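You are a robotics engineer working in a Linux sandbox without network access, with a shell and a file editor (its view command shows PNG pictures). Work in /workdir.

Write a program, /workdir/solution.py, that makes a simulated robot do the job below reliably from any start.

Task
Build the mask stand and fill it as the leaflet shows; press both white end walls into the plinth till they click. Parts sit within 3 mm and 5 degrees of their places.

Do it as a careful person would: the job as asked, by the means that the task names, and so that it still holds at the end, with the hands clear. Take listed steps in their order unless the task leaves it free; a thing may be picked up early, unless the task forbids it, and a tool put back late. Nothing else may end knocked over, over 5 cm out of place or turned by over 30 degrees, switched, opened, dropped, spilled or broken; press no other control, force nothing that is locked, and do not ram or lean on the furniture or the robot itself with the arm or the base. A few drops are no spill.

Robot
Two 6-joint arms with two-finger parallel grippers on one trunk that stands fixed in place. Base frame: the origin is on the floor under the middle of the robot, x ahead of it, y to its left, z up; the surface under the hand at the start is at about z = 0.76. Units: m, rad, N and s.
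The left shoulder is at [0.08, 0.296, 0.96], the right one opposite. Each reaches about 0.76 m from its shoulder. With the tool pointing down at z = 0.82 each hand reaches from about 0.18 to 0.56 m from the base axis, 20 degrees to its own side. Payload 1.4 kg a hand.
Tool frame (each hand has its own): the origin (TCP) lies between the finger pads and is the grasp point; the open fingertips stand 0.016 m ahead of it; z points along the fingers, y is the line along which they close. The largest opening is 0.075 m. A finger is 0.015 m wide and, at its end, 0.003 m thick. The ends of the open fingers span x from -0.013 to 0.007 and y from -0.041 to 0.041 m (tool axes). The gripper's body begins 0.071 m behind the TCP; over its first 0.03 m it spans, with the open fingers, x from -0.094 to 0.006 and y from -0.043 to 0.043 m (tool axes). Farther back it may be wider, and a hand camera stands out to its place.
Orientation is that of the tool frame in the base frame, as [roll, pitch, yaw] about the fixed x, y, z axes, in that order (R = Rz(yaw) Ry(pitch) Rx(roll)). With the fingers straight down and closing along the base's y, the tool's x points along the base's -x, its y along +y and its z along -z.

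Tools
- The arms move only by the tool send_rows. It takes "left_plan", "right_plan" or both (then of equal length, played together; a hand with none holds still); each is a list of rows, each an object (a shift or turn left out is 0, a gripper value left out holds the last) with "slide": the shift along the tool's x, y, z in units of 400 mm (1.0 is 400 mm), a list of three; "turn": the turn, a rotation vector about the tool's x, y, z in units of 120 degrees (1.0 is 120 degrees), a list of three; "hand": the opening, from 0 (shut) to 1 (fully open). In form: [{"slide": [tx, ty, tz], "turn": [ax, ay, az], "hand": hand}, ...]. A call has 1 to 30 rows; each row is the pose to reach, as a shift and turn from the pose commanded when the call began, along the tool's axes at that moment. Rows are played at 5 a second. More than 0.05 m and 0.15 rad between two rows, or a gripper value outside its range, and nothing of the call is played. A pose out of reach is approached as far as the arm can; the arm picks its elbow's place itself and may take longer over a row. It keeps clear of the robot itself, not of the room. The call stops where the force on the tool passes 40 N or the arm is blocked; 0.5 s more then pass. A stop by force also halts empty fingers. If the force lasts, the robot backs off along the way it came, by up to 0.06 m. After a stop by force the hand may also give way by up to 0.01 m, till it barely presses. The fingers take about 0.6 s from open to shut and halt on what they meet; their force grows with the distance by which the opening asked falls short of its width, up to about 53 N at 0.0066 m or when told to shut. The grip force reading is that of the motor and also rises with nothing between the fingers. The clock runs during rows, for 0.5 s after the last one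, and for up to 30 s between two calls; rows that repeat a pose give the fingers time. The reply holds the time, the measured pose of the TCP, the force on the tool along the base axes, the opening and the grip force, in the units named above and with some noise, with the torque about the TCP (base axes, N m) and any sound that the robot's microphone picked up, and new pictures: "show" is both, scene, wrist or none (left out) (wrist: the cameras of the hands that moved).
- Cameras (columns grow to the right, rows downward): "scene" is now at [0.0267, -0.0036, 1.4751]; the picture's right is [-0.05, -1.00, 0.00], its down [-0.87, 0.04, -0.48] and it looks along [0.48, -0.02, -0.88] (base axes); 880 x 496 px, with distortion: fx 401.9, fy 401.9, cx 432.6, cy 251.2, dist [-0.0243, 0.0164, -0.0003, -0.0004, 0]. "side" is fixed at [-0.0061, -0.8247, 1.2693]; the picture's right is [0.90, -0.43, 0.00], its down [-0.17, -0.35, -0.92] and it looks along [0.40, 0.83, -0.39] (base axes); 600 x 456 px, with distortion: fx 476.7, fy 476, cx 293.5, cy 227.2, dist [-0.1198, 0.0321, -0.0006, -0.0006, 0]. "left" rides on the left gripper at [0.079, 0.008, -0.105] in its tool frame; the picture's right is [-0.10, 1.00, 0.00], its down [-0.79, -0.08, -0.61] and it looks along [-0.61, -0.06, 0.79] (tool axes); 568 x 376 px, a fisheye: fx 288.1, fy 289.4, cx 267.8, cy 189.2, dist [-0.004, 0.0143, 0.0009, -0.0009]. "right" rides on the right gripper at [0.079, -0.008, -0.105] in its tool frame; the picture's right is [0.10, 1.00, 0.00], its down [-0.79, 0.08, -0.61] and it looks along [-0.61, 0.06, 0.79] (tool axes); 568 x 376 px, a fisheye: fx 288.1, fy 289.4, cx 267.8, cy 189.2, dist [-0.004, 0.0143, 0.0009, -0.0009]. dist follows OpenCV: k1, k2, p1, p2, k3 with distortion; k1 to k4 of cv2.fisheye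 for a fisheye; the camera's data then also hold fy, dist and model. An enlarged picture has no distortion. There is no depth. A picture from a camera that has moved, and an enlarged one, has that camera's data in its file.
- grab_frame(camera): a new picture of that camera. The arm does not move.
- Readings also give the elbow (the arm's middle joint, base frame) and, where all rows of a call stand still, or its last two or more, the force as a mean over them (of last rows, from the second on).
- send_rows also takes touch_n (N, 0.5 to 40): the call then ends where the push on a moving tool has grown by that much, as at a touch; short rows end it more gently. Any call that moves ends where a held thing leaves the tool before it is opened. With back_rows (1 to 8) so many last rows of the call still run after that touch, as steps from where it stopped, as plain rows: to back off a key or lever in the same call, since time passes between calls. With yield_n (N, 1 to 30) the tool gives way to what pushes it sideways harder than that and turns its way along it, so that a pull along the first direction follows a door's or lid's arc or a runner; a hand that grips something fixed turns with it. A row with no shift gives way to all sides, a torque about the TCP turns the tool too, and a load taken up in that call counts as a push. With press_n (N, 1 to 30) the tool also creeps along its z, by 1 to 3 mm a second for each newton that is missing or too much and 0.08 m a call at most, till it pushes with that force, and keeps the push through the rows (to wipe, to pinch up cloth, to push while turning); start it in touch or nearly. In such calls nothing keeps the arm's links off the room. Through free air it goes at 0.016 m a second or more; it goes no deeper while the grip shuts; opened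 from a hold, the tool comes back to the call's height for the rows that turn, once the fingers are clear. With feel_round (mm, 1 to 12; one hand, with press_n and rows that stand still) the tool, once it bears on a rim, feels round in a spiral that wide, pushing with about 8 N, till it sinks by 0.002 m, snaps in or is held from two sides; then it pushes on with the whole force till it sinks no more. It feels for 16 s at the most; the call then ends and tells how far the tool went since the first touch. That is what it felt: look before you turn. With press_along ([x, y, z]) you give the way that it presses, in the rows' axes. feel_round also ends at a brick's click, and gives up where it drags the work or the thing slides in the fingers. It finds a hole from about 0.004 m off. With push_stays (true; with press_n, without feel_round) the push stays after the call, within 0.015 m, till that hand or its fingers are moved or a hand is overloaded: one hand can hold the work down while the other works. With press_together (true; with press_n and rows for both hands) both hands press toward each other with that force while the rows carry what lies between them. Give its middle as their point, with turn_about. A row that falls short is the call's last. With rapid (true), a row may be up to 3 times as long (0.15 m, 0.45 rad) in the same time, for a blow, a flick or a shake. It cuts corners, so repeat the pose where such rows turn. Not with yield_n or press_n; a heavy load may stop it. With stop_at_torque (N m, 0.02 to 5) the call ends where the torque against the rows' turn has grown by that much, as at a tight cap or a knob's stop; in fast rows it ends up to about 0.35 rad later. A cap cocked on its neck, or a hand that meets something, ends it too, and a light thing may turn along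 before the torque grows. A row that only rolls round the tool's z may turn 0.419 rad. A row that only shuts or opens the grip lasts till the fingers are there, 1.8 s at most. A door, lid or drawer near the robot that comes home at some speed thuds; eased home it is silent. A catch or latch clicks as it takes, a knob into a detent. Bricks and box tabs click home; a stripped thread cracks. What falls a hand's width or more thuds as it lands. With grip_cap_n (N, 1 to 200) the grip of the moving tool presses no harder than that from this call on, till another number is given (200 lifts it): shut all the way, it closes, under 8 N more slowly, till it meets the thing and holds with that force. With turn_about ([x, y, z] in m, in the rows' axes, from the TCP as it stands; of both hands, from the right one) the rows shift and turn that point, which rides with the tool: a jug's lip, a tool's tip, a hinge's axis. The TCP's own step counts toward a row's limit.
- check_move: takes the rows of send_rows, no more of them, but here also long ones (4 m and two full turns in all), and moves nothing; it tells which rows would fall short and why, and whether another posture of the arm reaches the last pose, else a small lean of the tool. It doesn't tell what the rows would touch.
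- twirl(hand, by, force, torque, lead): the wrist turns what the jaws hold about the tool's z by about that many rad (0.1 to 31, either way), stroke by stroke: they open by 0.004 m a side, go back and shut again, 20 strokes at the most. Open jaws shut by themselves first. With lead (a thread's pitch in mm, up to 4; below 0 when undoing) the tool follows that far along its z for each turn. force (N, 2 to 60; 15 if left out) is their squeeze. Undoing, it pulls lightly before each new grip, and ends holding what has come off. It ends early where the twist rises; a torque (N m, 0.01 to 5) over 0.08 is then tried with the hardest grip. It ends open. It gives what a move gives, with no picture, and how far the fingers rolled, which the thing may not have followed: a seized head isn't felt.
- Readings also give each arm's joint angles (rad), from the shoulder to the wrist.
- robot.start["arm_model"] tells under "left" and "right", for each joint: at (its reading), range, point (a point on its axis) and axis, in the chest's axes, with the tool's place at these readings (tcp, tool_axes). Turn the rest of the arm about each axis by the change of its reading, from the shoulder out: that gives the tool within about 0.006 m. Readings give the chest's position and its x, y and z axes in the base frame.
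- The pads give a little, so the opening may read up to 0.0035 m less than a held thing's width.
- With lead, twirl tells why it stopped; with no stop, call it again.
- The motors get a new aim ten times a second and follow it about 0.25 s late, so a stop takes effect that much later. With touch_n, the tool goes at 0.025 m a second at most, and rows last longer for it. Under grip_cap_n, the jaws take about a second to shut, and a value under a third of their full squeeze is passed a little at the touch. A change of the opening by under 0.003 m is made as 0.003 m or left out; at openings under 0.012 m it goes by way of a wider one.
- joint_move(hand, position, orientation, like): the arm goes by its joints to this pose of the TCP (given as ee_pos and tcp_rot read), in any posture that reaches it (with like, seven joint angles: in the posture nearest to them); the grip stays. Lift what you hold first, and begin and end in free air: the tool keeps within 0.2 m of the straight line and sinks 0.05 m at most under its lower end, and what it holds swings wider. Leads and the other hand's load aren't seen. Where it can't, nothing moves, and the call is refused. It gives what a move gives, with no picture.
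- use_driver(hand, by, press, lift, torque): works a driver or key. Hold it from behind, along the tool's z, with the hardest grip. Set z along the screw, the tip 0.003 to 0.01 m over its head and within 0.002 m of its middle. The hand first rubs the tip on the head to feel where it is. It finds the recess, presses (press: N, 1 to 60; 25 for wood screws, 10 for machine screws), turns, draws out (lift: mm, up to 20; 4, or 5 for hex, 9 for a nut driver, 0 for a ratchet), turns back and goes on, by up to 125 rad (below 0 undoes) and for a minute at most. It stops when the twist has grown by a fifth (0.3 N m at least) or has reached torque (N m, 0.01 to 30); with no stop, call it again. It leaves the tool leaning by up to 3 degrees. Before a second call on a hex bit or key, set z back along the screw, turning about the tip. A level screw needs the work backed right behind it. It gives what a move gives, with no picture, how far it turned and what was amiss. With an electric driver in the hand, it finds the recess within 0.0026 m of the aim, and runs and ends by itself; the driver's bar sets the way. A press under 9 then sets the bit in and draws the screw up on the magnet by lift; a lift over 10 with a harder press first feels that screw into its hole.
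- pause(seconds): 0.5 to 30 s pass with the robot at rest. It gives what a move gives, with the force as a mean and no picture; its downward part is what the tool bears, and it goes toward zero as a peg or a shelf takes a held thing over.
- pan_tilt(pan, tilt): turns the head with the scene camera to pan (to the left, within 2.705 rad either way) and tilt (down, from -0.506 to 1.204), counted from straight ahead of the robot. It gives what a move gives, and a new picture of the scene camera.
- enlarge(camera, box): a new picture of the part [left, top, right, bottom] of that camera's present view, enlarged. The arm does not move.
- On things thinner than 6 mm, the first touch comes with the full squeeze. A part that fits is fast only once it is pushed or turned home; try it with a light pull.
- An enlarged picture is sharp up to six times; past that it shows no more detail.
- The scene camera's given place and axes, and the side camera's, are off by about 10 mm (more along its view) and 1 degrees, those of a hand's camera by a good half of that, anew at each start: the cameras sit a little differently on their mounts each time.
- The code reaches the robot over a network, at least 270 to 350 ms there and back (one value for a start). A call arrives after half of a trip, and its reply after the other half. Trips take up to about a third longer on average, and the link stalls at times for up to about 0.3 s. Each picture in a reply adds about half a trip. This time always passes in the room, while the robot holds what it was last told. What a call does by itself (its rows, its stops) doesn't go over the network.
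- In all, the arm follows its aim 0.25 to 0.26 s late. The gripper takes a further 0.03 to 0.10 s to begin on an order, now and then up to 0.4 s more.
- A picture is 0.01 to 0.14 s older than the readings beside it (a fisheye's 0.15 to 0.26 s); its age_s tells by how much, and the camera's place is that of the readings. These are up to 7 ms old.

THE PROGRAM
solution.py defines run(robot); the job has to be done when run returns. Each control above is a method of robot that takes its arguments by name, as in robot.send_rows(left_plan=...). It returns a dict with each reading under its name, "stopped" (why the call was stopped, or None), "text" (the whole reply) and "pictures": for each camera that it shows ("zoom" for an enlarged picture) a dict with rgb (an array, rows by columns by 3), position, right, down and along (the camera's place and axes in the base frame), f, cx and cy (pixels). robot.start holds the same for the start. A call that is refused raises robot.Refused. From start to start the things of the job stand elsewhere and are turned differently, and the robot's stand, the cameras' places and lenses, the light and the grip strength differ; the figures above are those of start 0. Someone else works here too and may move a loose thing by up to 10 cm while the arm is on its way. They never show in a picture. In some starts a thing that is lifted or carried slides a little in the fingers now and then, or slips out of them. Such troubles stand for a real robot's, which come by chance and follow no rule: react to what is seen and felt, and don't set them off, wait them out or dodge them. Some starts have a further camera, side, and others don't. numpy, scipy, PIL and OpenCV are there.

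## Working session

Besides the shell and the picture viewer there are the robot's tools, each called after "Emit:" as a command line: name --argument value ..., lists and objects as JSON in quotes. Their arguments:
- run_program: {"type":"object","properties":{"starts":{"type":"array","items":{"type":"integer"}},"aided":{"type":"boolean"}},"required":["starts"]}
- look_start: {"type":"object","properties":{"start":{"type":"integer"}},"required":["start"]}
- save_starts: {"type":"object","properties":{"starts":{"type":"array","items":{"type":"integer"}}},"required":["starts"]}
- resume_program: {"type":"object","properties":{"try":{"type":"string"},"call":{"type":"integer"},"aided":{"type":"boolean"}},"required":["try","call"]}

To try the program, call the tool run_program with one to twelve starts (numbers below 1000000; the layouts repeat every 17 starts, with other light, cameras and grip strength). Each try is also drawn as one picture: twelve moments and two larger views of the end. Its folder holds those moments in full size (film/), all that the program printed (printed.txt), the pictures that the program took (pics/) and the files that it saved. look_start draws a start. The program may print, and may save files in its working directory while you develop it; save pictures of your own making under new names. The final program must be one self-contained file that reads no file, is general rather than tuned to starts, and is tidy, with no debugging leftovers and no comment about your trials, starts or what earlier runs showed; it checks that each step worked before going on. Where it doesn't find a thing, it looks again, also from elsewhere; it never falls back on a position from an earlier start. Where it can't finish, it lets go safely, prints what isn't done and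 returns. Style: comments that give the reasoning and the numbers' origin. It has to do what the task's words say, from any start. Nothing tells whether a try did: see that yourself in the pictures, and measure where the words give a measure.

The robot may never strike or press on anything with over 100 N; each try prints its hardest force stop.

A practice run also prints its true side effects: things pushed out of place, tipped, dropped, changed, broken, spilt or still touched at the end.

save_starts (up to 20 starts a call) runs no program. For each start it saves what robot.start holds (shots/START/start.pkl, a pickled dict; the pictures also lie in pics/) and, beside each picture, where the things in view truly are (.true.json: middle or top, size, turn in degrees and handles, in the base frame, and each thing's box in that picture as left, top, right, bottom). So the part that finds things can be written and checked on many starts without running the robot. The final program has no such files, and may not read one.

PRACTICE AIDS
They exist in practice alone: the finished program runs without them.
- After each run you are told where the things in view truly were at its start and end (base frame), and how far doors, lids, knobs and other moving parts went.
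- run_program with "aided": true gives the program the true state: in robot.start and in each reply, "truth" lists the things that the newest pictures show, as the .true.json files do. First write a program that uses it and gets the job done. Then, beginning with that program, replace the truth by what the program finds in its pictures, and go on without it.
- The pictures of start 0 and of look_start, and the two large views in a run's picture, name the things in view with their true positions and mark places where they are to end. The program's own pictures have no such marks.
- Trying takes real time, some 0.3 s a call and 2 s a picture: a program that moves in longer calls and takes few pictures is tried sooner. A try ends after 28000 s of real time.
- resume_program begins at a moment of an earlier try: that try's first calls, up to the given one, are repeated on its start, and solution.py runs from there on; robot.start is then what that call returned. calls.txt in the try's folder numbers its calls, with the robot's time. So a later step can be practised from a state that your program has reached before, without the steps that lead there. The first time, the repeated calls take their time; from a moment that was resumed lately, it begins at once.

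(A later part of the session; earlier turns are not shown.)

```bash
cd /workdir; cat src/90_steps.py
```

```text
# -------------------------------------------------------- taking and fitting

GENTLE_GRIP = 20  # N: neither crushes a bundle nor bends a panel edge to edge
HARDEST_PRESS = 45  # N, the most that push fits are said to take
LONGEST_LEAD = 0.128  # m; an aim that leads by more counts as a blocked arm
TOLERANCE = 3 * MM  # as the task gives it
SHUT_TIP = 18 * MM  # how far the shut fingertips stand ahead of the TCP


def shows(fit, thing, share=0.5):
    count, found = fit.support(thing)
    return count >= 25 and found >= share


def reach_for(bench, arm, part, closing, opening):
    """Bring the open fingers round a part, correcting by the hand's camera."""
    bench.travel(arm, way_out(arm, part.T @ closing, opening, bench.obstacles(arm), 0.065),
                 opening)
    if not shows(bench.look(arm, [part], part.corners), part):
        raise Trouble(f"the {part.name} is not where it was")
    # A part that lies flat is felt for with the fingertips on the floor.
    flat = abs(part.T[2, 0]) > 0.7 and not bench.holder(part)
    above = at(z=(part.shape.size[0] + 0.004) * flat)
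    arm.glide(above @ part.T @ closing, 0.008)
    bench.look(arm, [part])
    for allowed in (0.6, 0.8, 1.2) if flat else (1.5,):
        if apart(arm.hand, above @ part.T @ closing)[0] > allowed * MM:
            arm.glide(above @ part.T @ closing)
    aim = at(z=-0.002) @ part.T @ closing
    for _ in range(3 * flat):
        arm.follow(arm.joints(line(arm.hand, aim, 0.002, 0.01)), tremor=1.5, free=False)
        short = gap(part.T @ closing, arm.hand)[2]
        print("floor", gap(part.T @ closing, arm.hand)[:3] / MM)
        if short < MM:
            break
        aim = at(z=-min(short, 0.005)) @ aim


def close_on(bench, arm, part, grips, hold, closing):
    """Shut the fingers on a part and make sure that they hold it."""
    gentle = part in bench.bundles or part in bench.panels and grips.width > 0.01
    arm.set_opening(0, grip_cap_n=GENTLE_GRIP if gentle else 200)
    arm.note(bench.robot.call("pause", seconds=0.8))
    arm.width, arm.play_room = grips.width, grips.play
    if not arm.holds():
        raise Trouble(f"the fingers missed the {part.name}")
    # The pads bring it into their plane; within that, it stays as it was met.
    off = gap(at(), inverse(part.T @ closing) @ arm.hand) * [1, 0, 1, 0, 1, 0]
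    arm.load, arm.grip = part, hold @ nudged(at(), off)
    part.T = arm.hand @ inverse(arm.grip)


def look_at_load(bench, arm):
    if not any(shows(bench.look(arm, overhead=arm.load.corners, loose=loose), arm.load, 0.6)
               for loose in (2, 8)):
        raise Trouble(f"the {arm.load.name} can't be seen in the hand")


def take(bench, part, arm, grips, hold, lean):
    closing = leaning(hold, lean)
    bench.park(bench.other(arm))
    opening = roomiest_opening(at(z=0.012 * (part.T[2, 2] < 0.7)) @ part.T @ closing,
                               grips.width + 0.03 * abs(lean * DEG),
                               bench.obstacles(arm, [part]), grips.play)
    reach_for(bench, arm, part, closing, opening)
    part.origin = part.T
    close_on(bench, arm, part, grips, hold, closing)
    if not bench.on_plinth(part):
        # 30 mm clears the 16 mm blocks that parts stand between.
        arm.glide(shifted(arm.hand, 0.03 * Z), 0.005, tremor=1.5)
    look_at_load(bench, arm)
    if apart(arm.grip, hold)[0] > 0.009:
        set_down(bench, arm)
        raise Trouble(f"the {part.name} slid in the fingers")


def let_go(bench, arm):
    part, arm.load = arm.load, None
    opening = roomiest_opening(arm.hand, arm.width, bench.obstacles(arm, [part]), arm.play_room)
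    arm.set_opening(opening)
    away = way_out(arm, arm.hand, opening, bench.obstacles(arm), 0.06)
    arm.creep(arm.joints(line(arm.hand, away, 0.006, 0.02)))


def set_down(bench, arm):
    """Lower the held part onto the spot that it was taken from, and let go."""
    arm.glide(at(z=-0.002) @ arm.load.origin @ arm.grip, 0.004, tremor=1.5, free=False)
    let_go(bench, arm)


def hand_over(bench, plan, giver):
    part, taker = giver.load, bench.other(giver)
    hold, meeting = plan.meeting(giver)
    print("handover", giver.side, meeting[:3, 3], meeting[:3, 2], hold[:3, 3] / MM)
    bench.park(taker)
    bench.travel(giver, meeting @ giver.grip)
    look_at_load(bench, giver)
    reach_for(bench, taker, part, hold, plan.fine.width + 2 * plan.fine.play)
    close_on(bench, taker, part, plan.fine, hold, hold)
    let_go(bench, giver)
    bench.park(giver)
    look_at_load(bench, taker)


def foot_of(part, goal):
    """Where the two ends of a part's foot are, less where they should be."""
    ends = np.outer([-1, 1], Y) * part.shape.high[1]
    return apply(inverse(goal) @ part.T, ends) - ends


def look_at_stand(bench, arm, loose=1):
    """See the held part and the stand together. Tells whether both showed."""
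    points = np.vstack([arm.load.corners, bench.plinth.corners])
    for loose in (loose, 4):
        fit = bench.look(arm, [bench.plinth], points, loose)
        if shows(fit, arm.load) and shows(fit, bench.plinth):
            return True
    return False


def bring(bench, arm, way, touching=False):
    """Move the held part through poses that are given in the plinth's frame.
    The catch of a wall springs at a nudge of 1 N, so walls are touched softly."""
    hands = [arm.hand]
    for T in way:
        hands += line(hands[-1], bench.plinth.T @ T @ arm.grip, 0.002, 0.01)
    if arm.spare(hands).min() < -0.01:
        raise Trouble(f"the {arm.side} arm can't reach that far")
    if touching and arm.load not in bench.walls:
        arm.creep(arm.joints(hands[1:]))
    else:
        arm.follow(arm.joints(hands[1:]), tremor=1.5, free=not touching)


def line_up(bench, arm, T):
    """Hover with the part's foot as near to a pose as friction allows: each
    settling lands within about a millimetre, so try a few."""
    for allowed in (0.4, 0.5, 0.6, 0.8, 1.0):
        bring(bench, arm, [T])
        miss = foot_of(arm.load, bench.plinth.T @ T)
        if abs(miss * [1, 0.6, 0]).max() < allowed * MM:
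            break


def lift_clear(bench, arm):
    """If the held part is in the stand, draw it straight up and out."""
    part = arm.load
    now = inverse(bench.plinth.T) @ part.T
    rise = part.place[2, 3] + part.entry + 0.015 - now[2, 3]
    if bench.on_plinth(part) and rise > 0:
        bring(bench, arm, [at(z=rise) @ now], touching=True)


def enter(bench, arm):
    """Carry the held part to the stand and get its foot into the opening.

    A slot has only 0.5 mm of play. So a wall goes in with its nearer corner
    first and 6 mm short of the slot's end. That corner is swept across the
    slot till it drops in, slides up to the end, and the wall is set upright.
    """
    part, end = arm.load, 0
    if part in bench.walls:
        along = (bench.plinth.T @ part.place)[:3, 1]
        end = -np.sign(along @ (bench.plinth.T[:3, 3] - arm.chain.shoulder))
    corner = at(y=end * part.shape.high[1])

    def lowered(depth, across=0, short=6, tilt=6):
        return (part.place @ at(across * MM, -end * short * MM, part.mouth - depth * MM)
                @ corner @ spin(X, -end * tilt * DEG) @ inverse(corner))

    def foot():
        return foot_of(part, bench.plinth.T @ lowered(0, 0, 0, 0))

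    def look(loose=1):
        if not look_at_stand(bench, arm, loose):
            raise Trouble(f"the {part.name} and the plinth can't both be seen")

    lift_clear(bench, arm)
    bench.travel(arm, bench.plinth.T @ at(z=part.entry + 0.02) @ part.place @ arm.grip)
    look(loose=3)
    # The straighter the elbow, the more the hand's height scatters.
    hover = np.interp(arm.q[2], (0.6, 1.5), (7, 3))
    dip = [lowered(-hover), lowered(hover + 3)]
    if end:
        # A corner that bears on the plinth skids the way that the arm yields.
        yields = arm.bend((part.T @ corner)[:3, 3])[1]
        skid = -yields @ part.T[:3, 0] / yields[2]
        side = np.copysign(1.5, skid)
        dip = [lowered(-hover, -side), lowered(2, -side - 2 * skid),
               lowered(10, 2 * side - 10 * skid)]
        print("skid", round(skid, 2), round(hover))
    bring(bench, arm, [at(z=part.entry - part.mouth + 0.002) @ dip[0]])
    # Should the pictures mislead, later attempts aim a little to each side.
    for aside in ((0, 0), (0, 0), (0, 0), (1, 0), (-1, 0), (0, 1), (0, -1), (2, 0), (-2, 0)):
        way = np.array(dip) @ at(*np.array(aside) * MM)
        look()
        line_up(bench, arm, way[0])
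        bring(bench, arm, way[1:], touching=True)
        print("dip", foot().ravel() / MM)
        if foot()[:, 2].min() < -0.002:
            # The arm is soft, so it may have to aim well past the slot's end.
            for past in (3, 7, 11):
                if end * foot()[:, 1].mean() < -MM:
                    bring(bench, arm, [lowered(10, short=-past)], touching=True)
            bring(bench, arm, [lowered(10, 0, -3, 0), lowered(10, 0, 0, 0)], touching=True)
            look()
            print("in", foot().ravel() / MM)
            if foot()[:, 2].max() < -0.003:
                return
        bring(bench, arm, [at(z=0.003) @ dip[0]], touching=True)
    raise Trouble(f"the {part.name} does not go in")


def descend(bench, arm):
    """Lower the held part in stages, so that a jam or a slide in the fingers
    is noticed before the soft arm pushes hard. The hand trails its aim on the
    way down, so each stage aims lower by what the last one fell short."""
    part, lag = arm.load, 0.0
    # Walls are pressed the last bit of the way; bundles are first centred.
    end = at(z=part.drop + 3 * MM * (part in bench.walls + bench.bundles)) @ part.place

    def height():
        return foot_of(part, bench.plinth.T @ end)[:, 2].mean()

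    for _ in range(12):
        if height() < 2 * MM + lag / 3:
            return
        aim = max(height() - 0.028, 0) - lag
        bring(bench, arm, [at(z=aim) @ end], touching=True)
        lag = max(height() - aim, 0)
        look_at_stand(bench, arm)
        print("stage", round(aim / MM), round(lag / MM, 1), foot_of(part, bench.plinth.T @ part.place).ravel() / MM)
        if lag > 0.014:
            break
    if height() > 7 * MM:
        raise Trouble(f"the {part.name} jams")


def misfit(bench, part, views):
    """Fit a part that rests in the stand. Tells how far its middle is off its
    place and how it is turned, in the plinth's axes; None if it doesn't show."""
    cameras = [view.camera for view in views if view.camera is not bench.head]
    priors = [Prior(camera, camera.T, 1, 0.3) for camera in cameras]
    # A bundle stands flat on the plinth; the rest sit in close fits.
    freedom = np.array([(1, 1, 0.1), (0.1, 0.1, 0.5)] if part in bench.bundles
                       else [(0.4, 0.4, 1), (0.5, 0.2, 0.2)])
    for spread in (3 * freedom, 8 * freedom, [8, 4]):
        part.T = bench.plinth.T @ part.place
        fit = Fit(views, bench.things, bench.things, cameras + [bench.plinth, part],
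                  priors + [bench.prior(bench.plinth, 0.5),
                            Prior(part, part.place, *spread, bench.plinth)], 100)
        print("seat", part.name, "%d %.2f" % fit.support(part), gap(part.place, inverse(bench.plinth.T) @ part.T) / np.repeat([MM, DEG], 3))
        if shows(fit, part, 0.6):
            middle = at(*part.shape.middle)
            return gap(part.place @ middle, inverse(bench.plinth.T) @ part.T @ middle)
    return None


def within(miss, far, turned):
    return np.linalg.norm(miss[:3]) < far and np.linalg.norm(miss[3:]) < turned


def centre(bench, arm):
    """A bundle has play all round, so only the hand can put it right. It is
    measured resting on the plinth, where its height is known, and moved 2 mm
    above that, where nothing drags on it."""
    part = arm.load
    aim = at(*-part.drift) @ part.place
    for tries_left in range(4, -1, -1):
        line_up(bench, arm, at(z=0.002) @ aim)
        bring(bench, arm, [at(z=-0.005) @ aim], touching=True)
        believed = part.T
        miss = misfit(bench, part, [bench.stand_view(part)])
        if miss is None or not tries_left or within(
                miss + np.r_[part.drift, 0, 0, 0], MM, 1.5 * DEG):
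            return
        # From above the top shows well and the tilt doesn't: keep to the old one.
        top = at(z=part.shape.high[2])
        step = gap(believed @ top, part.T @ top) * [1, 1, 1, 0, 0, 1]
        part.T = nudged(believed @ top, step) @ inverse(top)
        arm.grip = inverse(part.T) @ arm.hand


def hardest_press(arm):
    return min(HARDEST_PRESS, LONGEST_LEAD / np.linalg.norm(arm.bend(arm.hand[:3, 3])[1]))


def press_down(bench, arm, most=HARDEST_PRESS):
    """Press straight down, harder each time, till a click is heard. The aim
    of each joint leads by just what the force bends it. Returns that force."""
    rest, lever = arm.q + arm.sag, -arm.bend(arm.hand[:3, 3])[0]
    force, clicks = 0, bench.robot.heard["snap"]
    most = min(most, hardest_press(arm))
    for harder in np.r_[np.arange(12, most - 2, 8), most]:
        ramp = np.r_[np.linspace(force, harder, 4)[1:], harder, harder]
        force = harder
        with suppress(Trouble):  # the robot may stop a hard push by itself
            arm.play(rest + np.outer(ramp, lever))
        if bench.robot.heard["snap"] > clicks or arm.adrift:
            break
    # Near its limit the arm may also give up its aim without a word.
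    if arm.adrift or apart(arm.order, arm.read)[0] > 0.8 * LONGEST_LEAD:
        print("regain", round(force), arm.reply[arm.side + "_contact_force"])
        arm.regain()
    arm.play(np.array([rest] * 2))
    return force if bench.robot.heard["snap"] > clicks else None


def press_on(bench, part, spots, most, arms):
    """Press a part of the stand down with the shut fingers of one of these
    arms, at the handiest of some spots along its top."""
    hands, costs = [], []
    for y, pitch, roll, yaw in product(spots, range(-45, 16, 15), range(-30, 31, 15),
                                       range(-90, 91, 45)):
        tip = apply(part.T, [0, y * MM, part.shape.high[2]])
        hands.append(at(*tip) @ spin(Y, pitch * DEG) @ spin(X, roll * DEG)
                     @ spin(Z, yaw * DEG) @ DOWN @ at(z=-SHUT_TIP))
        costs.append((pitch / 20) ** 2 + (roll / 15) ** 2 + abs(y) / 60)
    hands = np.array(hands)
    costs = np.array([costs + sum(awkwardness(arm, at(z=z) @ hands, 0, bench.obstacles(
        arm, [part], parked=True)) for z in (0.002, 0.025)) for arm in arms])
    if costs.min() == np.inf:
        raise Trouble(f"no hand can press on the {part.name}")
    side, k = np.unravel_index(costs.argmin(), costs.shape)
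    arm, spot = arms[side], inverse(part.T) @ hands[k]
    bench.park(bench.other(arm))
    bench.travel(arm, at(z=0.025) @ hands[k], 0)
    bench.look(arm, [bench.plinth, part], np.vstack([part.corners, bench.plinth.corners]))
    arm.glide(at(z=0.008) @ part.T @ spot, 0.005)
    arm.creep(arm.joints(line(arm.hand, at(z=-0.002) @ part.T @ spot, 0.002, 0.01)))
    print("touch", gap(part.T @ spot, arm.hand)[:3] / MM)
    touching = arm.hand
    force = press_down(bench, arm, most)
    part.note_press(force, bench.robot.heard["pop"])
    arm.play(arm.joints([at(z=z) @ touching for z in (0.008, 0.025)]) + arm.sag)
    print("again", part.name, force)


def click_walls(bench):
    """See to it that both walls have clicked and stay so.

    A nudge at a wall's top can spring its catch. That is heard as a pop but
    can't be seen, so after a pop both walls are pressed again. A wall that is
    home stays silent; it is pressed harder only while a click is still owing.
    """
    heard = bench.robot.heard
    for _ in range(12):
        for wall in bench.walls:
            wall.presses *= wall.pops == heard["pop"]
        wall = min(bench.walls, key=lambda wall: wall.presses)
        owing = heard["snap"] - heard["pop"] < 2
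        if wall.presses > (2 if owing else 0):
            return
        most = HARDEST_PRESS if wall.presses else (wall.click_force or 28) + 8
        arms = [bench.arms[wall.presses - 1]] if wall.presses else bench.arms
        try:
            press_on(bench, wall, (-30, -20, 20, 30), most, arms)
        except Trouble as trouble:
            print("trouble", trouble)
            wall.note_press(None, heard["pop"])
            survey(bench)


def check_seat(bench, arm, part, allowed):
    """Measure from two sides how a part sits that has just been let go. If
    it is off by more than allowed, it counts as loose again."""
    near = bench.hand_view(arm)
    bench.locate_hand(arm, near)
    bench.park(arm)
    miss = misfit(bench, part, [near, bench.stand_view(part)])
    if miss is None or not within(miss, allowed, 3.5 * DEG):
        part.ride_on(None)
        if miss is not None:
            part.drift = np.clip(part.drift + 0.7 * miss[:3], -0.003, 0.003) * [1, 1, 0]
        raise Trouble(f"the {part.name} does not sit in its place")
    if part not in bench.bundles:
        part.local = part.place  # close fits are truer than the pictures


def get_hold(bench, part, afresh):
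    """Have the part in a hand that can place it; if asked, in a new grip."""
    plan = Plan(bench, part)
    if not bench.holder(part):
        if part.T[2, 2] < 0.7 and part in bench.bundles:
            raise Trouble(f"the {part.name} is lying down")
        if bench.on_plinth(part):
            plan.places = [(place, drop) for place, drop in plan.places if not part.either_way
                           or (bench.plinth.T @ place)[:3, 0] @ part.T[:3, 0] > 0]
        take(bench, part, *plan.first_grip())
        afresh = False
    for _ in range(3):
        arm = bench.holder(part)
        # The true grip is a little off the planned one, so be more lenient now.
        costs = plan.placing(arm, arm.grip[None], least_gap=-MM, margin=0.03)
        if costs.min() < np.inf and arm.width == plan.fine.width and not afresh:
            part.place, part.drop = plan.places[costs.argmin()]
            print("drop", part.drop)
            return arm
        lift_clear(bench, arm)
        hand_over(bench, plan, arm)
        afresh = False
    raise Trouble(f"no hand gets a good grip on the {part.name}")


def install(bench, part, failures):
    arm = get_hold(bench, part, afresh=failures >= 2)
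    if (abs(foot_of(part, bench.plinth.T @ part.place)) > (0.008, 0.02, part.mouth - 0.003)).any():
        enter(bench, arm)
    descend(bench, arm)
    # The pictures measure to about a millimetre, so first leave that in hand.
    allowed = TOLERANCE - MM * (failures < 2)
    if part in bench.walls:
        # An outstretched arm can't press hard or straight; then the wall is left
        # standing 3 mm high on its catch, for the nearer hand to press.
        part.presses = 0
        if hardest_press(arm) > 27:
            part.note_press(press_down(bench, arm, 36), bench.robot.heard["pop"])
        print("click", part.click_force, round(hardest_press(arm)))
        allowed += 3 * MM * (part.presses < 3)
    elif part in bench.bundles:
        centre(bench, arm)
    part.ride_on(bench.plinth)
    part.local = part.place
    let_go(bench, arm)
    check_seat(bench, arm, part, allowed)
```

```bash
cd /workdir; cat src/60_arm.py src/70_bench.py
```

```text
# ---------------------------------------------------------------- the arms

class Trouble(Exception):
    """A step did not work out."""


class Listener:
    """The robot's controls, with a count of the sounds in their replies."""

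    def __init__(self, robot):
        self.controls, self.start, self.heard = robot, robot.start, Counter()

    def call(self, control, **arguments):
        reply = getattr(self.controls, control)(**arguments)
        for sounds in re.findall(r"heard: (.*)", reply["text"]):
            self.heard.update(re.findall(r"[a-z]+", sounds))
        return reply


class Calibration:
    """Where the hand truly is, given its readings.

    The readings err by millimetres and degrees. The hand's camera shows the
    true pose; a shift of the base, offsets of the joints and a shift of the
    tool are fitted to all that it has shown.
    """

    SPREAD = np.r_[np.array([12, 12, 3]) * MM, np.array([0.3, 0.3, 1]) * DEG,
                   np.array([1, 1, 1, 2, 2, 3]) * DEG,
                   np.ones(3) * 2 * MM, np.ones(3) * 1.5 * DEG]
    NOISE = np.r_[np.ones(3) * 1.5 * MM, np.ones(3) * 0.35 * DEG]

    def __init__(self, chain):
        self.chain = chain
        self.held, self.pull = np.diag(self.SPREAD ** -2), np.zeros(18)
        self.base, self.offsets, self.tool = np.eye(4), np.zeros(6), np.eye(4)

    def hands(self, q):
        return self.base @ self.chain.forward(q + self.offsets) @ self.tool

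    def solve(self, hands):
        """As Chain.solve, for true poses of the hand."""
        q, links = self.chain.solve(inverse(self.base) @ hands
                                    @ inverse(self.tool))
        return q - self.offsets, apply(self.base, links)

    def slopes(self, q):
        T = self.chain.forward(q)[0]
        base = np.eye(6)
        base[:3, 3:] = np.cross(T[:3, 3], np.eye(3))
        return np.c_[base, self.chain.jacobian(q), np.kron(np.eye(2), T[:3, :3])]

    def learn(self, q, hand):
        A = self.slopes(q) / self.NOISE[:, None]
        known = np.linalg.solve(self.held, self.pull)
        miss = gap(self.hands(q)[0], hand) / self.NOISE
        self.held += A.T @ A
        self.pull += A.T @ (miss + A @ known)
        base, self.offsets, tool = np.linalg.solve(self.held, self.pull).reshape(3, 6)
        self.base, self.tool = nudged(np.eye(4), base), nudged(np.eye(4), tool)

    def doubt(self, q):
        """How many millimetres and degrees the estimate may be off."""
        A = self.slopes(q)
        spread = np.sqrt(np.diag(A @ np.linalg.solve(self.held, A.T))
                         + self.NOISE ** 2)
        return spread[:3].max() / MM, spread[3:].max() / DEG


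class Arm:
    """One arm, moved by true poses of its hand."""

    # Friction lets each joint rest this far (rad) either side of its aim. A
    # tremor of twice that, fading out, leaves the tool within half a
    # millimetre. Shoulder and elbow swing against each other to keep it small.
    TREMOR = np.array([4.5, 12, -10.5, 13, 9, 8]) * 1e-3
    FADE = np.linspace(2.4, 0.8, 10)
    STIFFNESS = np.array([80.0, 80, 80, 10, 10, 10])  # N m per rad
    WIDEST = 75 * MM

    def __init__(self, robot, side):
        self.robot, self.side = robot, side
        start = robot.start
        chest = pose(np.array(start["chest axes"]).T, start["chest position"])
        self.chain = Chain(start["arm_model"][side], chest)
        self.calibration = Calibration(self.chain)
        self.note(start)
        self.lens = start["pictures"][side]
        self.mount = inverse(self.read) @ camera_pose(self.lens)
        self.camera = Body(side + " camera")
        self.order = self.read      # the pose last commanded
        self.adrift = True          # ... which is only a guess at times
        self.sag = np.zeros(6)      # aim less reading of the joints, at rest
        self.leftover = np.zeros(6)  # what the calibration misses just here
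        self.load = self.grip = None  # the held part, and the hand in its frame
        self.width = 0.0            # of the part, between the fingers
        self.play_room = 0.0        # how far each finger may open from it

    def note(self, reply):
        self.reply = reply
        angles = Rotation.from_euler("xyz", reply[self.side + "_tcp_rot"])
        self.read = pose(angles.as_matrix(), reply[self.side + "_ee_pos"])
        self.q = self.chain.solve(self.read)[0][0]
        self.opening = reply[self.side + "_gripper_width"]

    @property
    def hand(self):
        return nudged(self.calibration.hands(self.q)[0], self.leftover)

    def holds(self):
        """Whether the fingers stand as far apart as the load is wide there.
        The pads give by up to 3.5 mm."""
        return max(self.width - 5 * MM, 0.4 * MM) < self.opening < self.width + 4 * MM

    def saw_hand_at(self, hand):
        self.calibration.learn(self.q, hand)
        self.leftover = gap(self.calibration.hands(self.q)[0], hand)

    def joints(self, hands):
        return self.calibration.solve(
            np.array([nudged(T, -self.leftover) for T in hands]))[0]

    def spare(self, hands):
        return self.chain.spare(self.calibration.solve(np.asarray(hands))[0])

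    def bend(self, point):
        """How far each joint, and with them a point that rides with the hand,
        yields to a newton that pushes that point up."""
        J = self.chain.jacobian(self.q)
        J = J[:3] + np.cross(J[3:].T, point - self.hand[:3, 3]).T
        turns = J[2] / self.STIFFNESS
        return turns, J @ turns

    def boxes(self, hands, opening):
        """The hand, the wrist and the two long links at each of its poses."""
        hands = np.reshape(hands, (-1, 4, 4))
        elbow, wrist, cross = self.calibration.solve(hands)[1].transpose(1, 0, 2)
        hinge = unit(np.cross(Z, cross - self.chain.points[0]))
        # The wrist's link runs 0.0735 m down and 0.04 m back to the crossing;
        # the sideways hinge's motor sticks out 0.1 m ahead of that.
        outward = rotated(unit(wrist - cross), hinge,
                          np.array(90 * DEG + np.arctan2(0.04, 0.0735)))
        links = ((self.chain.shoulder + 0 * elbow, elbow, 0.04),
                 (elbow, wrist, 0.036), (wrist, cross, 0.04),
                 (cross, cross + 0.07 * outward, 0.034))
        sets = [Boxes.riding(hands, hand_boxes(opening))]
        for start, end, half in links:
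            along = unit(end - start)
            axes = np.stack([along, hinge, np.cross(along, hinge)], 2)
            halves = np.full(start.shape, half)
            halves[:, 0] = np.linalg.norm(end - start, axis=1) / 2 + 0.8 * half
            sets.append(Boxes((start + end)[:, None] / 2, axes[:, None],
                              halves[:, None]))
        return Boxes.join(sets)

    def play(self, aims, opening=None, **options):
        """Send rows of joint aims."""
        low, high = self.chain.limits.T
        orders = []
        for T in self.chain.forward(np.clip(aims, low + 0.004, high - 0.004)):
            orders += line(([self.order] + orders)[-1], T, 0.048, 0.145)
        for first in range(0, len(orders), 30):
            rows = []
            for T in orders[first:first + 30]:
                step = inverse(self.order) @ T
                rows.append({"slide": (step[:3, 3] / 0.4).tolist(),
                             "turn": (turn_vector(step) / (120 * DEG)).tolist()})
                if opening is not None:
                    rows[-1]["hand"] = float(np.clip(opening / self.WIDEST, 0, 1))
            self.note(self.robot.call("send_rows", **{self.side + "_plan": rows}, **options))
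            self.order = T
            if self.load:
                self.load.T = self.hand @ inverse(self.grip)
            if self.reply["stopped"] or "out of reach" in self.reply["text"]:
                self.order, self.adrift = self.read, True
                raise Trouble(f"the {self.side} arm was stopped: "
                              f"{self.reply['stopped'] or 'out of reach'}")

    def regain(self):
        """Make the commanded pose known again, by an order in the base frame."""
        q = np.clip(self.q + self.sag, *(self.chain.limits + [0.02, -0.02]).T)
        self.order = self.chain.forward(q)[0]
        angles = Rotation.from_matrix(self.order[:3, :3]).as_euler("xyz")
        self.note(self.robot.call(
            "joint_move", hand=self.side, position=self.order[:3, 3].tolist(),
            orientation=angles.tolist(), like=np.insert(q, 2, 0).tolist()))
        self.adrift = False

    def follow(self, q, tremor=0.0, free=True, **options):
        """Go through joint angles, trembling on the way if asked, and settle
        at the last. If that is in free air, the sag is noted."""
        sizes = np.r_[np.full(len(q), tremor), self.FADE, 0]
        sizes *= (-1) ** np.arange(len(sizes))[::-1]
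        q = np.vstack([q] + [q[-1]] * (len(self.FADE) + 1))
        self.play(q + self.sag + np.outer(sizes, self.TREMOR), **options)
        if free:
            self.sag += 0.45 * np.clip(q[-1] - self.q, -0.02, 0.02)

    def creep(self, q):
        """Go through joint angles with no tremor, which would shake what the
        hand touches. Instead, each moving joint's aim leads by its friction."""
        way = np.vstack([self.q, q, q[-1], q[-1]])
        lead = np.clip((way[3:] - way[:-3]) / 0.004, -1, 1) * abs(self.TREMOR)
        self.play(np.vstack([q + lead, q[-1] + lead[-1]]) + self.sag)

    def glide(self, goal, pace=0.012, **options):
        """Move the hand along a straight line, so many metres to a row."""
        hands = line(self.hand, goal, pace, pace * 4)
        if self.spare(hands).min() < -0.01:
            raise Trouble(f"the {self.side} arm can't reach that far")
        self.follow(self.joints(hands), **options)

    def set_opening(self, opening, **options):
        aim = self.chain.solve(self.order)[0]
        self.play(np.repeat(aim, 3, 0), opening, **options)


# --------------------------------------------------------------- the bench

class Part(Body):
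    """A thing on the table. A part of the stand has a place in the plinth's
    frame, and may go in either way round. It clears the stand at `entry`
    above that place, and meets its close fit at `mouth` (millimetres)."""

    click_force = None  # what it took to click a wall home
    pops = 0            # how many pops had been heard when it was last pressed
    presses = 0         # how often it has been pressed since the last of them
    origin = None       # where it was taken from
    drop = 0.0          # how far above its place it is to be let go
    drift = np.zeros(3)  # how far it has been seen to shift as it is let go

    def __init__(self, name, shape, place=None, entry=0, either_way=False, mouth=None):
        super().__init__(name, shape)
        self.place, self.either_way = place, either_way
        self.entry, self.mouth = entry * MM, (mouth or entry) * MM

    def note_press(self, click_force, pops):
        """A wall that has clicked is done with till the next pop."""
        self.presses = 3 if click_force else self.presses + 1
        self.click_force, self.pops = click_force or self.click_force, pops

    @property
    def corners(self):
        ends = np.array(np.meshgrid(*self.shape.bounds.T)).reshape(3, -1).T
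        return apply(self.T, ends)


def upright(T, z):
    """The pose stood up straight at a height, facing the same way."""
    return at(*T[:2, 3], z) @ spin(Z, heading(T[:3, 1]) - 90 * DEG)


class Bench:
    """What is known of the things on the table, and the means to look."""

    HAND_BOX = [120, 0, 420, 200]  # the fingers and all that lies ahead of them
    WIDE_BOX = [70, 0, 470, 265]

    def __init__(self, robot):
        self.robot = Listener(robot)
        self.arms = self.left, self.right = [Arm(self.robot, side)
                                             for side in ("left", "right")]
        self.rng = np.random.default_rng(0)
        self.lens = robot.start["pictures"]["scene"]
        self.head = Body("scene camera", T=camera_pose(self.lens))
        self.board, self.blocks = Part("board", BOARD), Part("blocks", BLOCKS)
        self.leaflet = Part("leaflet", LEAFLET)
        self.plinth = Part("plinth", PLINTH)
        self.blocks.carrier, self.blocks.local = self.board, at()
        top = PLINTH_TOP * MM
        self.walls = [Part(f"{side} wall", WALL,
                           at(0, y * MM, SLOT_FLOOR * MM) @ spin(Z, 90 * DEG), 14, True)
                      for side, y in (("left", SLOT_Y), ("right", -SLOT_Y))]
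        # The middle grooves begin at the floor of the rail's notch.
        self.panels = [Part(f"{colour} panel", PANELS[colour], at(x * MM, 0, top), 116,
                            mouth=116 if x else 106)
                       for colour, x in (("blue", GROOVE_X), ("orange", 0),
                                         ("green", -GROOVE_X))]
        self.bundles = [Part(f"{colour} bundle", BUNDLES[colour], at(x * MM, 0, top),
                             entry, True)
                        for colour, x, entry in (("yellow", -GROOVE_X / 2, 62),
                                                 ("blue", GROOVE_X / 2, 116))]
        self.rail = Part("header rail", RAIL, at(z=117 * MM), 21, True, 11)
        self.parts = self.walls + self.panels + self.bundles + [self.rail]

    @property
    def things(self):
        every = [self.board, self.blocks, self.plinth, self.leaflet] + self.parts
        return [thing for thing in every if thing.T is not None]

    def other(self, arm):
        return self.left if arm is self.right else self.right

    def holder(self, part):
        return next((arm for arm in self.arms if arm.load is part), None)

    def on_plinth(self, part):
        """Whether a part's middle is over the plinth."""
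        middle = apply(inverse(self.plinth.T) @ part.T, part.shape.middle)
        return (abs(middle[:2]) < PLINTH.high[:2]).all()

    def obstacles(self, arm, but=(), parked=False):
        """All that an arm has to keep clear of; the other arm as well, unless
        that is going to be parked."""
        sets = [Boxes.riding(thing.T, thing.shape.hull) for thing in self.things
                if thing is not arm.load and thing not in but]
        # The table and the robot's mast; and whatever is piled up beside the
        # board, taken to be 160 mm high on its left and 40 mm on its right.
        sets.append(Boxes.riding(at(), corners_of(
            [(TABLE_EDGE / MM, 1500, -1500, 1500, 700, TABLE_Z / MM),
             (-60, 90, -70, 70, 0, 1600)])))
        if self.board.T is not None:
            sets.append(Boxes.riding(self.board.T, corners_of(
                [(-250, 500, 430, 900, -10, 150), (100, 500, -900, -370, -10, 20)])))
        other = self.other(arm)
        if not parked:
            sets.append(other.boxes(other.hand, other.opening))
        return Boxes.join(sets)

    def travel(self, arm, goal, opening=None):
        """Take the hand to a pose by a clear way."""
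        if arm.adrift:
            arm.regain()
        arm.leftover = np.zeros(6)
        route = Route(arm, goal, self.obstacles(arm), max(arm.opening, opening or 0))
        arm.follow(route.rows(0.03 if arm.load else 0.045), opening=opening)

    def park(self, arm):
        """Put the arm out of the way and out of the scene camera's view."""
        side = 1 if arm is self.left else -1
        height, tilt = (1.1, 35) if arm.load else (1.03, 15)
        home = (at(0.27, side * 0.47, height) @ spin(Z, side * 35 * DEG)
                @ spin(Y, -tilt * DEG) @ DOWN)
        if apart(arm.hand, home)[0] > 0.05:
            self.travel(arm, home)

    def hand_view(self, arm, box=HAND_BOX):
        reply = self.robot.call("enlarge", camera=arm.side, box=box)
        arm.camera.T = arm.hand @ arm.mount
        view = View(reply["pictures"]["zoom"], arm.camera)
        other = self.other(arm)
        view.blockers = Boxes.join([
            Boxes.riding(arm.hand, np.vstack([finger_boxes(arm.opening), HAND_BODY])),
            other.boxes(other.hand, other.opening)])
        return view

    def head_view(self, points=None, margin=12):
        """The scene camera's picture, enlarged to fit some points if given."""
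        lens = self.lens
        size = np.array(lens["rgb"].shape[1::-1])
        middle = half = size / 2
        if points is not None:
            local = apply(inverse(self.head.T), points)
            rays = local[:, :2] / local[:, 2:]
            rays *= 1 + lens["dist"][0] * np.sum(rays ** 2, 1, keepdims=True)
            pixels = lens["f"] * rays + [lens["cx"], lens["cy"]]
            span = np.ptp(pixels, axis=0) + 2 * margin
            half = size * np.clip(max(span / size), 1 / 6, 1) / 2
            middle = np.clip((pixels.max(0) + pixels.min(0)) / 2, half, size - half)
        box = np.r_[middle - half, middle + half].round().astype(int).tolist()
        reply = self.robot.call("enlarge", camera="scene", box=box)
        view = View(reply["pictures"]["zoom"], self.head)
        view.blockers = Boxes.join([a.boxes(a.hand, a.opening) for a in self.arms])
        return view

    def board_view(self):
        """The board with a rim round it, a wide one on the far side."""
        return self.head_view(apply(self.board.T, [
            (x, y, z) for x, z in ((-0.19, 0), (0.3, 0.1)) for y in (-0.38, 0.38)]))

    def stand_view(self, part):
        return self.head_view(np.vstack([part.corners, self.plinth.corners]))

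    def aim_head(self, view, doubt):
        """Fit the scene camera, which may be off by 10 mm and a degree, and
        with it all known things; these stay on the level they rest on."""
        free = [t for t in self.things if not t.carrier]
        for doubt, tries in ((doubt, 200), (0.2, 30)):
            priors = [self.prior(thing, 7 * doubt) for thing in free]
            fit = Fit([view], self.things, self.things, free + [self.head],
                      priors + [Prior(self.head, self.head.T, 10 * doubt, doubt)], tries)
        return fit

    def calibrate_mount(self, arm, view):
        """Find where the camera sits on the hand, from the open fingers."""
        camera = Body("camera", T=arm.mount)
        fingers = Body("fingers", FINGERS, np.eye(4))
        view.camera, blockers, view.blockers = camera, view.blockers, None
        fit = Fit([view], [fingers], [], [camera],
                  [Prior(camera, arm.mount, (4, 4, 6), 0.6)], tries=200)
        view.camera, view.blockers = arm.camera, blockers
        if fit.support()[1] < 0.6:
            return False
        arm.mount = camera.T
        return True

    def locate_hand(self, arm, view):
        """Fit the hand's camera to the things whose poses are known."""
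        known = [thing for thing in self.things if thing is not arm.load]
        guess, best = arm.camera.T, (-1, 0, None)
        mm, deg = arm.calibration.doubt(arm.q)
        for attempt, widen in enumerate((1.3, 3, 2, 2)):
            arm.camera.T = guess if attempt < 2 else best[2]
            Fit([view], known, self.things, [arm.camera],
                [Prior(arm.camera, arm.camera.T, widen * mm, widen * deg)],
                200 if attempt or deg > 1 else 40)
            fit = Fit([view], known, self.things, [arm.camera],
                      [Prior(arm.camera, arm.camera.T, 2, 0.5)], 16)
            count, share = fit.support()
            if share > best[0] + 0.03 * attempt:
                best = share, count, arm.camera.T
            # True fits find three quarters of their edges or more.
            if best[0] > 0.72 or count < 80:
                break
        share, count, arm.camera.T = best
        return share > 0.4 and count > 80

    def prior(self, thing, loose=1):
        """Where a thing should be now, given where it was last seen."""
        T, slide = thing.T, 2 * loose
        if thing.carrier is self.plinth:
            return Prior(thing, thing.local, 1, 0.7, anchor=self.plinth)
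        if thing in (self.plinth, self.board):
            return Prior(thing, upright(T, BOARD_Z), (slide, slide, 0.1), (0.03, 0.03, 1))
        for floor in (BOARD_Z, TABLE_Z, BOARD_Z + PLINTH_TOP * MM):
            if T[2, 2] > 0.997 and abs(T[2, 3] - floor) < 4 * MM:
                return Prior(thing, upright(T, floor), (slide, slide, 0.3), (0.2, 0.8, 1))
        return Prior(thing, T, slide, 1.5)

    def load_prior(self, arm, loose, slide):
        """The pads fix a held part's plane; within that plane it can slide."""
        across = abs(arm.grip[:3, 1]) > 0.7
        return Prior(arm.load, inverse(arm.camera.T) @ arm.load.T,
                     np.where(across, 0.7 * loose, slide),
                     np.where(across, slide, 0.5 * loose), arm.camera, arm.grip[:3, 3])

    def follow_load(self, arm, views, loose):
        """Look for the held part ever further from where it was in the
        fingers. A farther find has to match clearly better."""
        held = arm.camera.T @ inverse(arm.grip @ arm.mount)
        best = -1, held
        for slide in (2, 5, 10, 10):
            arm.load.T = held if slide < 10 else best[1]
            share = Fit(views, [arm.load], self.things, [arm.load],
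                        [self.load_prior(arm, loose, slide)], 15 * slide).support()[1]
            if share > best[0] + 0.05:
                best = share, arm.load.T
        arm.load.T = best[1]

    def look(self, arm, focus=(), overhead=None, loose=1):
        """Look with the hand's camera, and with the scene camera at the
        points given; update the hand, its load and the things in focus."""
        views = [self.hand_view(arm)]
        if not self.locate_hand(arm, views[0]):
            arm.camera.T = arm.hand @ arm.mount
        free = [arm.camera] + list(focus)
        priors = [Prior(arm.camera, arm.camera.T, 2, 0.5)]
        priors += [self.prior(thing) for thing in focus]
        if overhead is not None:
            views.append(self.head_view(overhead))
            free.append(self.head)
            priors.append(Prior(self.head, self.head.T, 0.5, 0.05))
        if arm.load:
            self.follow_load(arm, views, loose)
            free.append(arm.load)
            priors.append(self.load_prior(arm, 1, 2))
        fit = Fit(views, self.things, self.things, free, priors)
        arm.saw_hand_at(arm.camera.T @ inverse(arm.mount))
        if arm.load:
            arm.grip = inverse(arm.load.T) @ arm.hand
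        return fit
```

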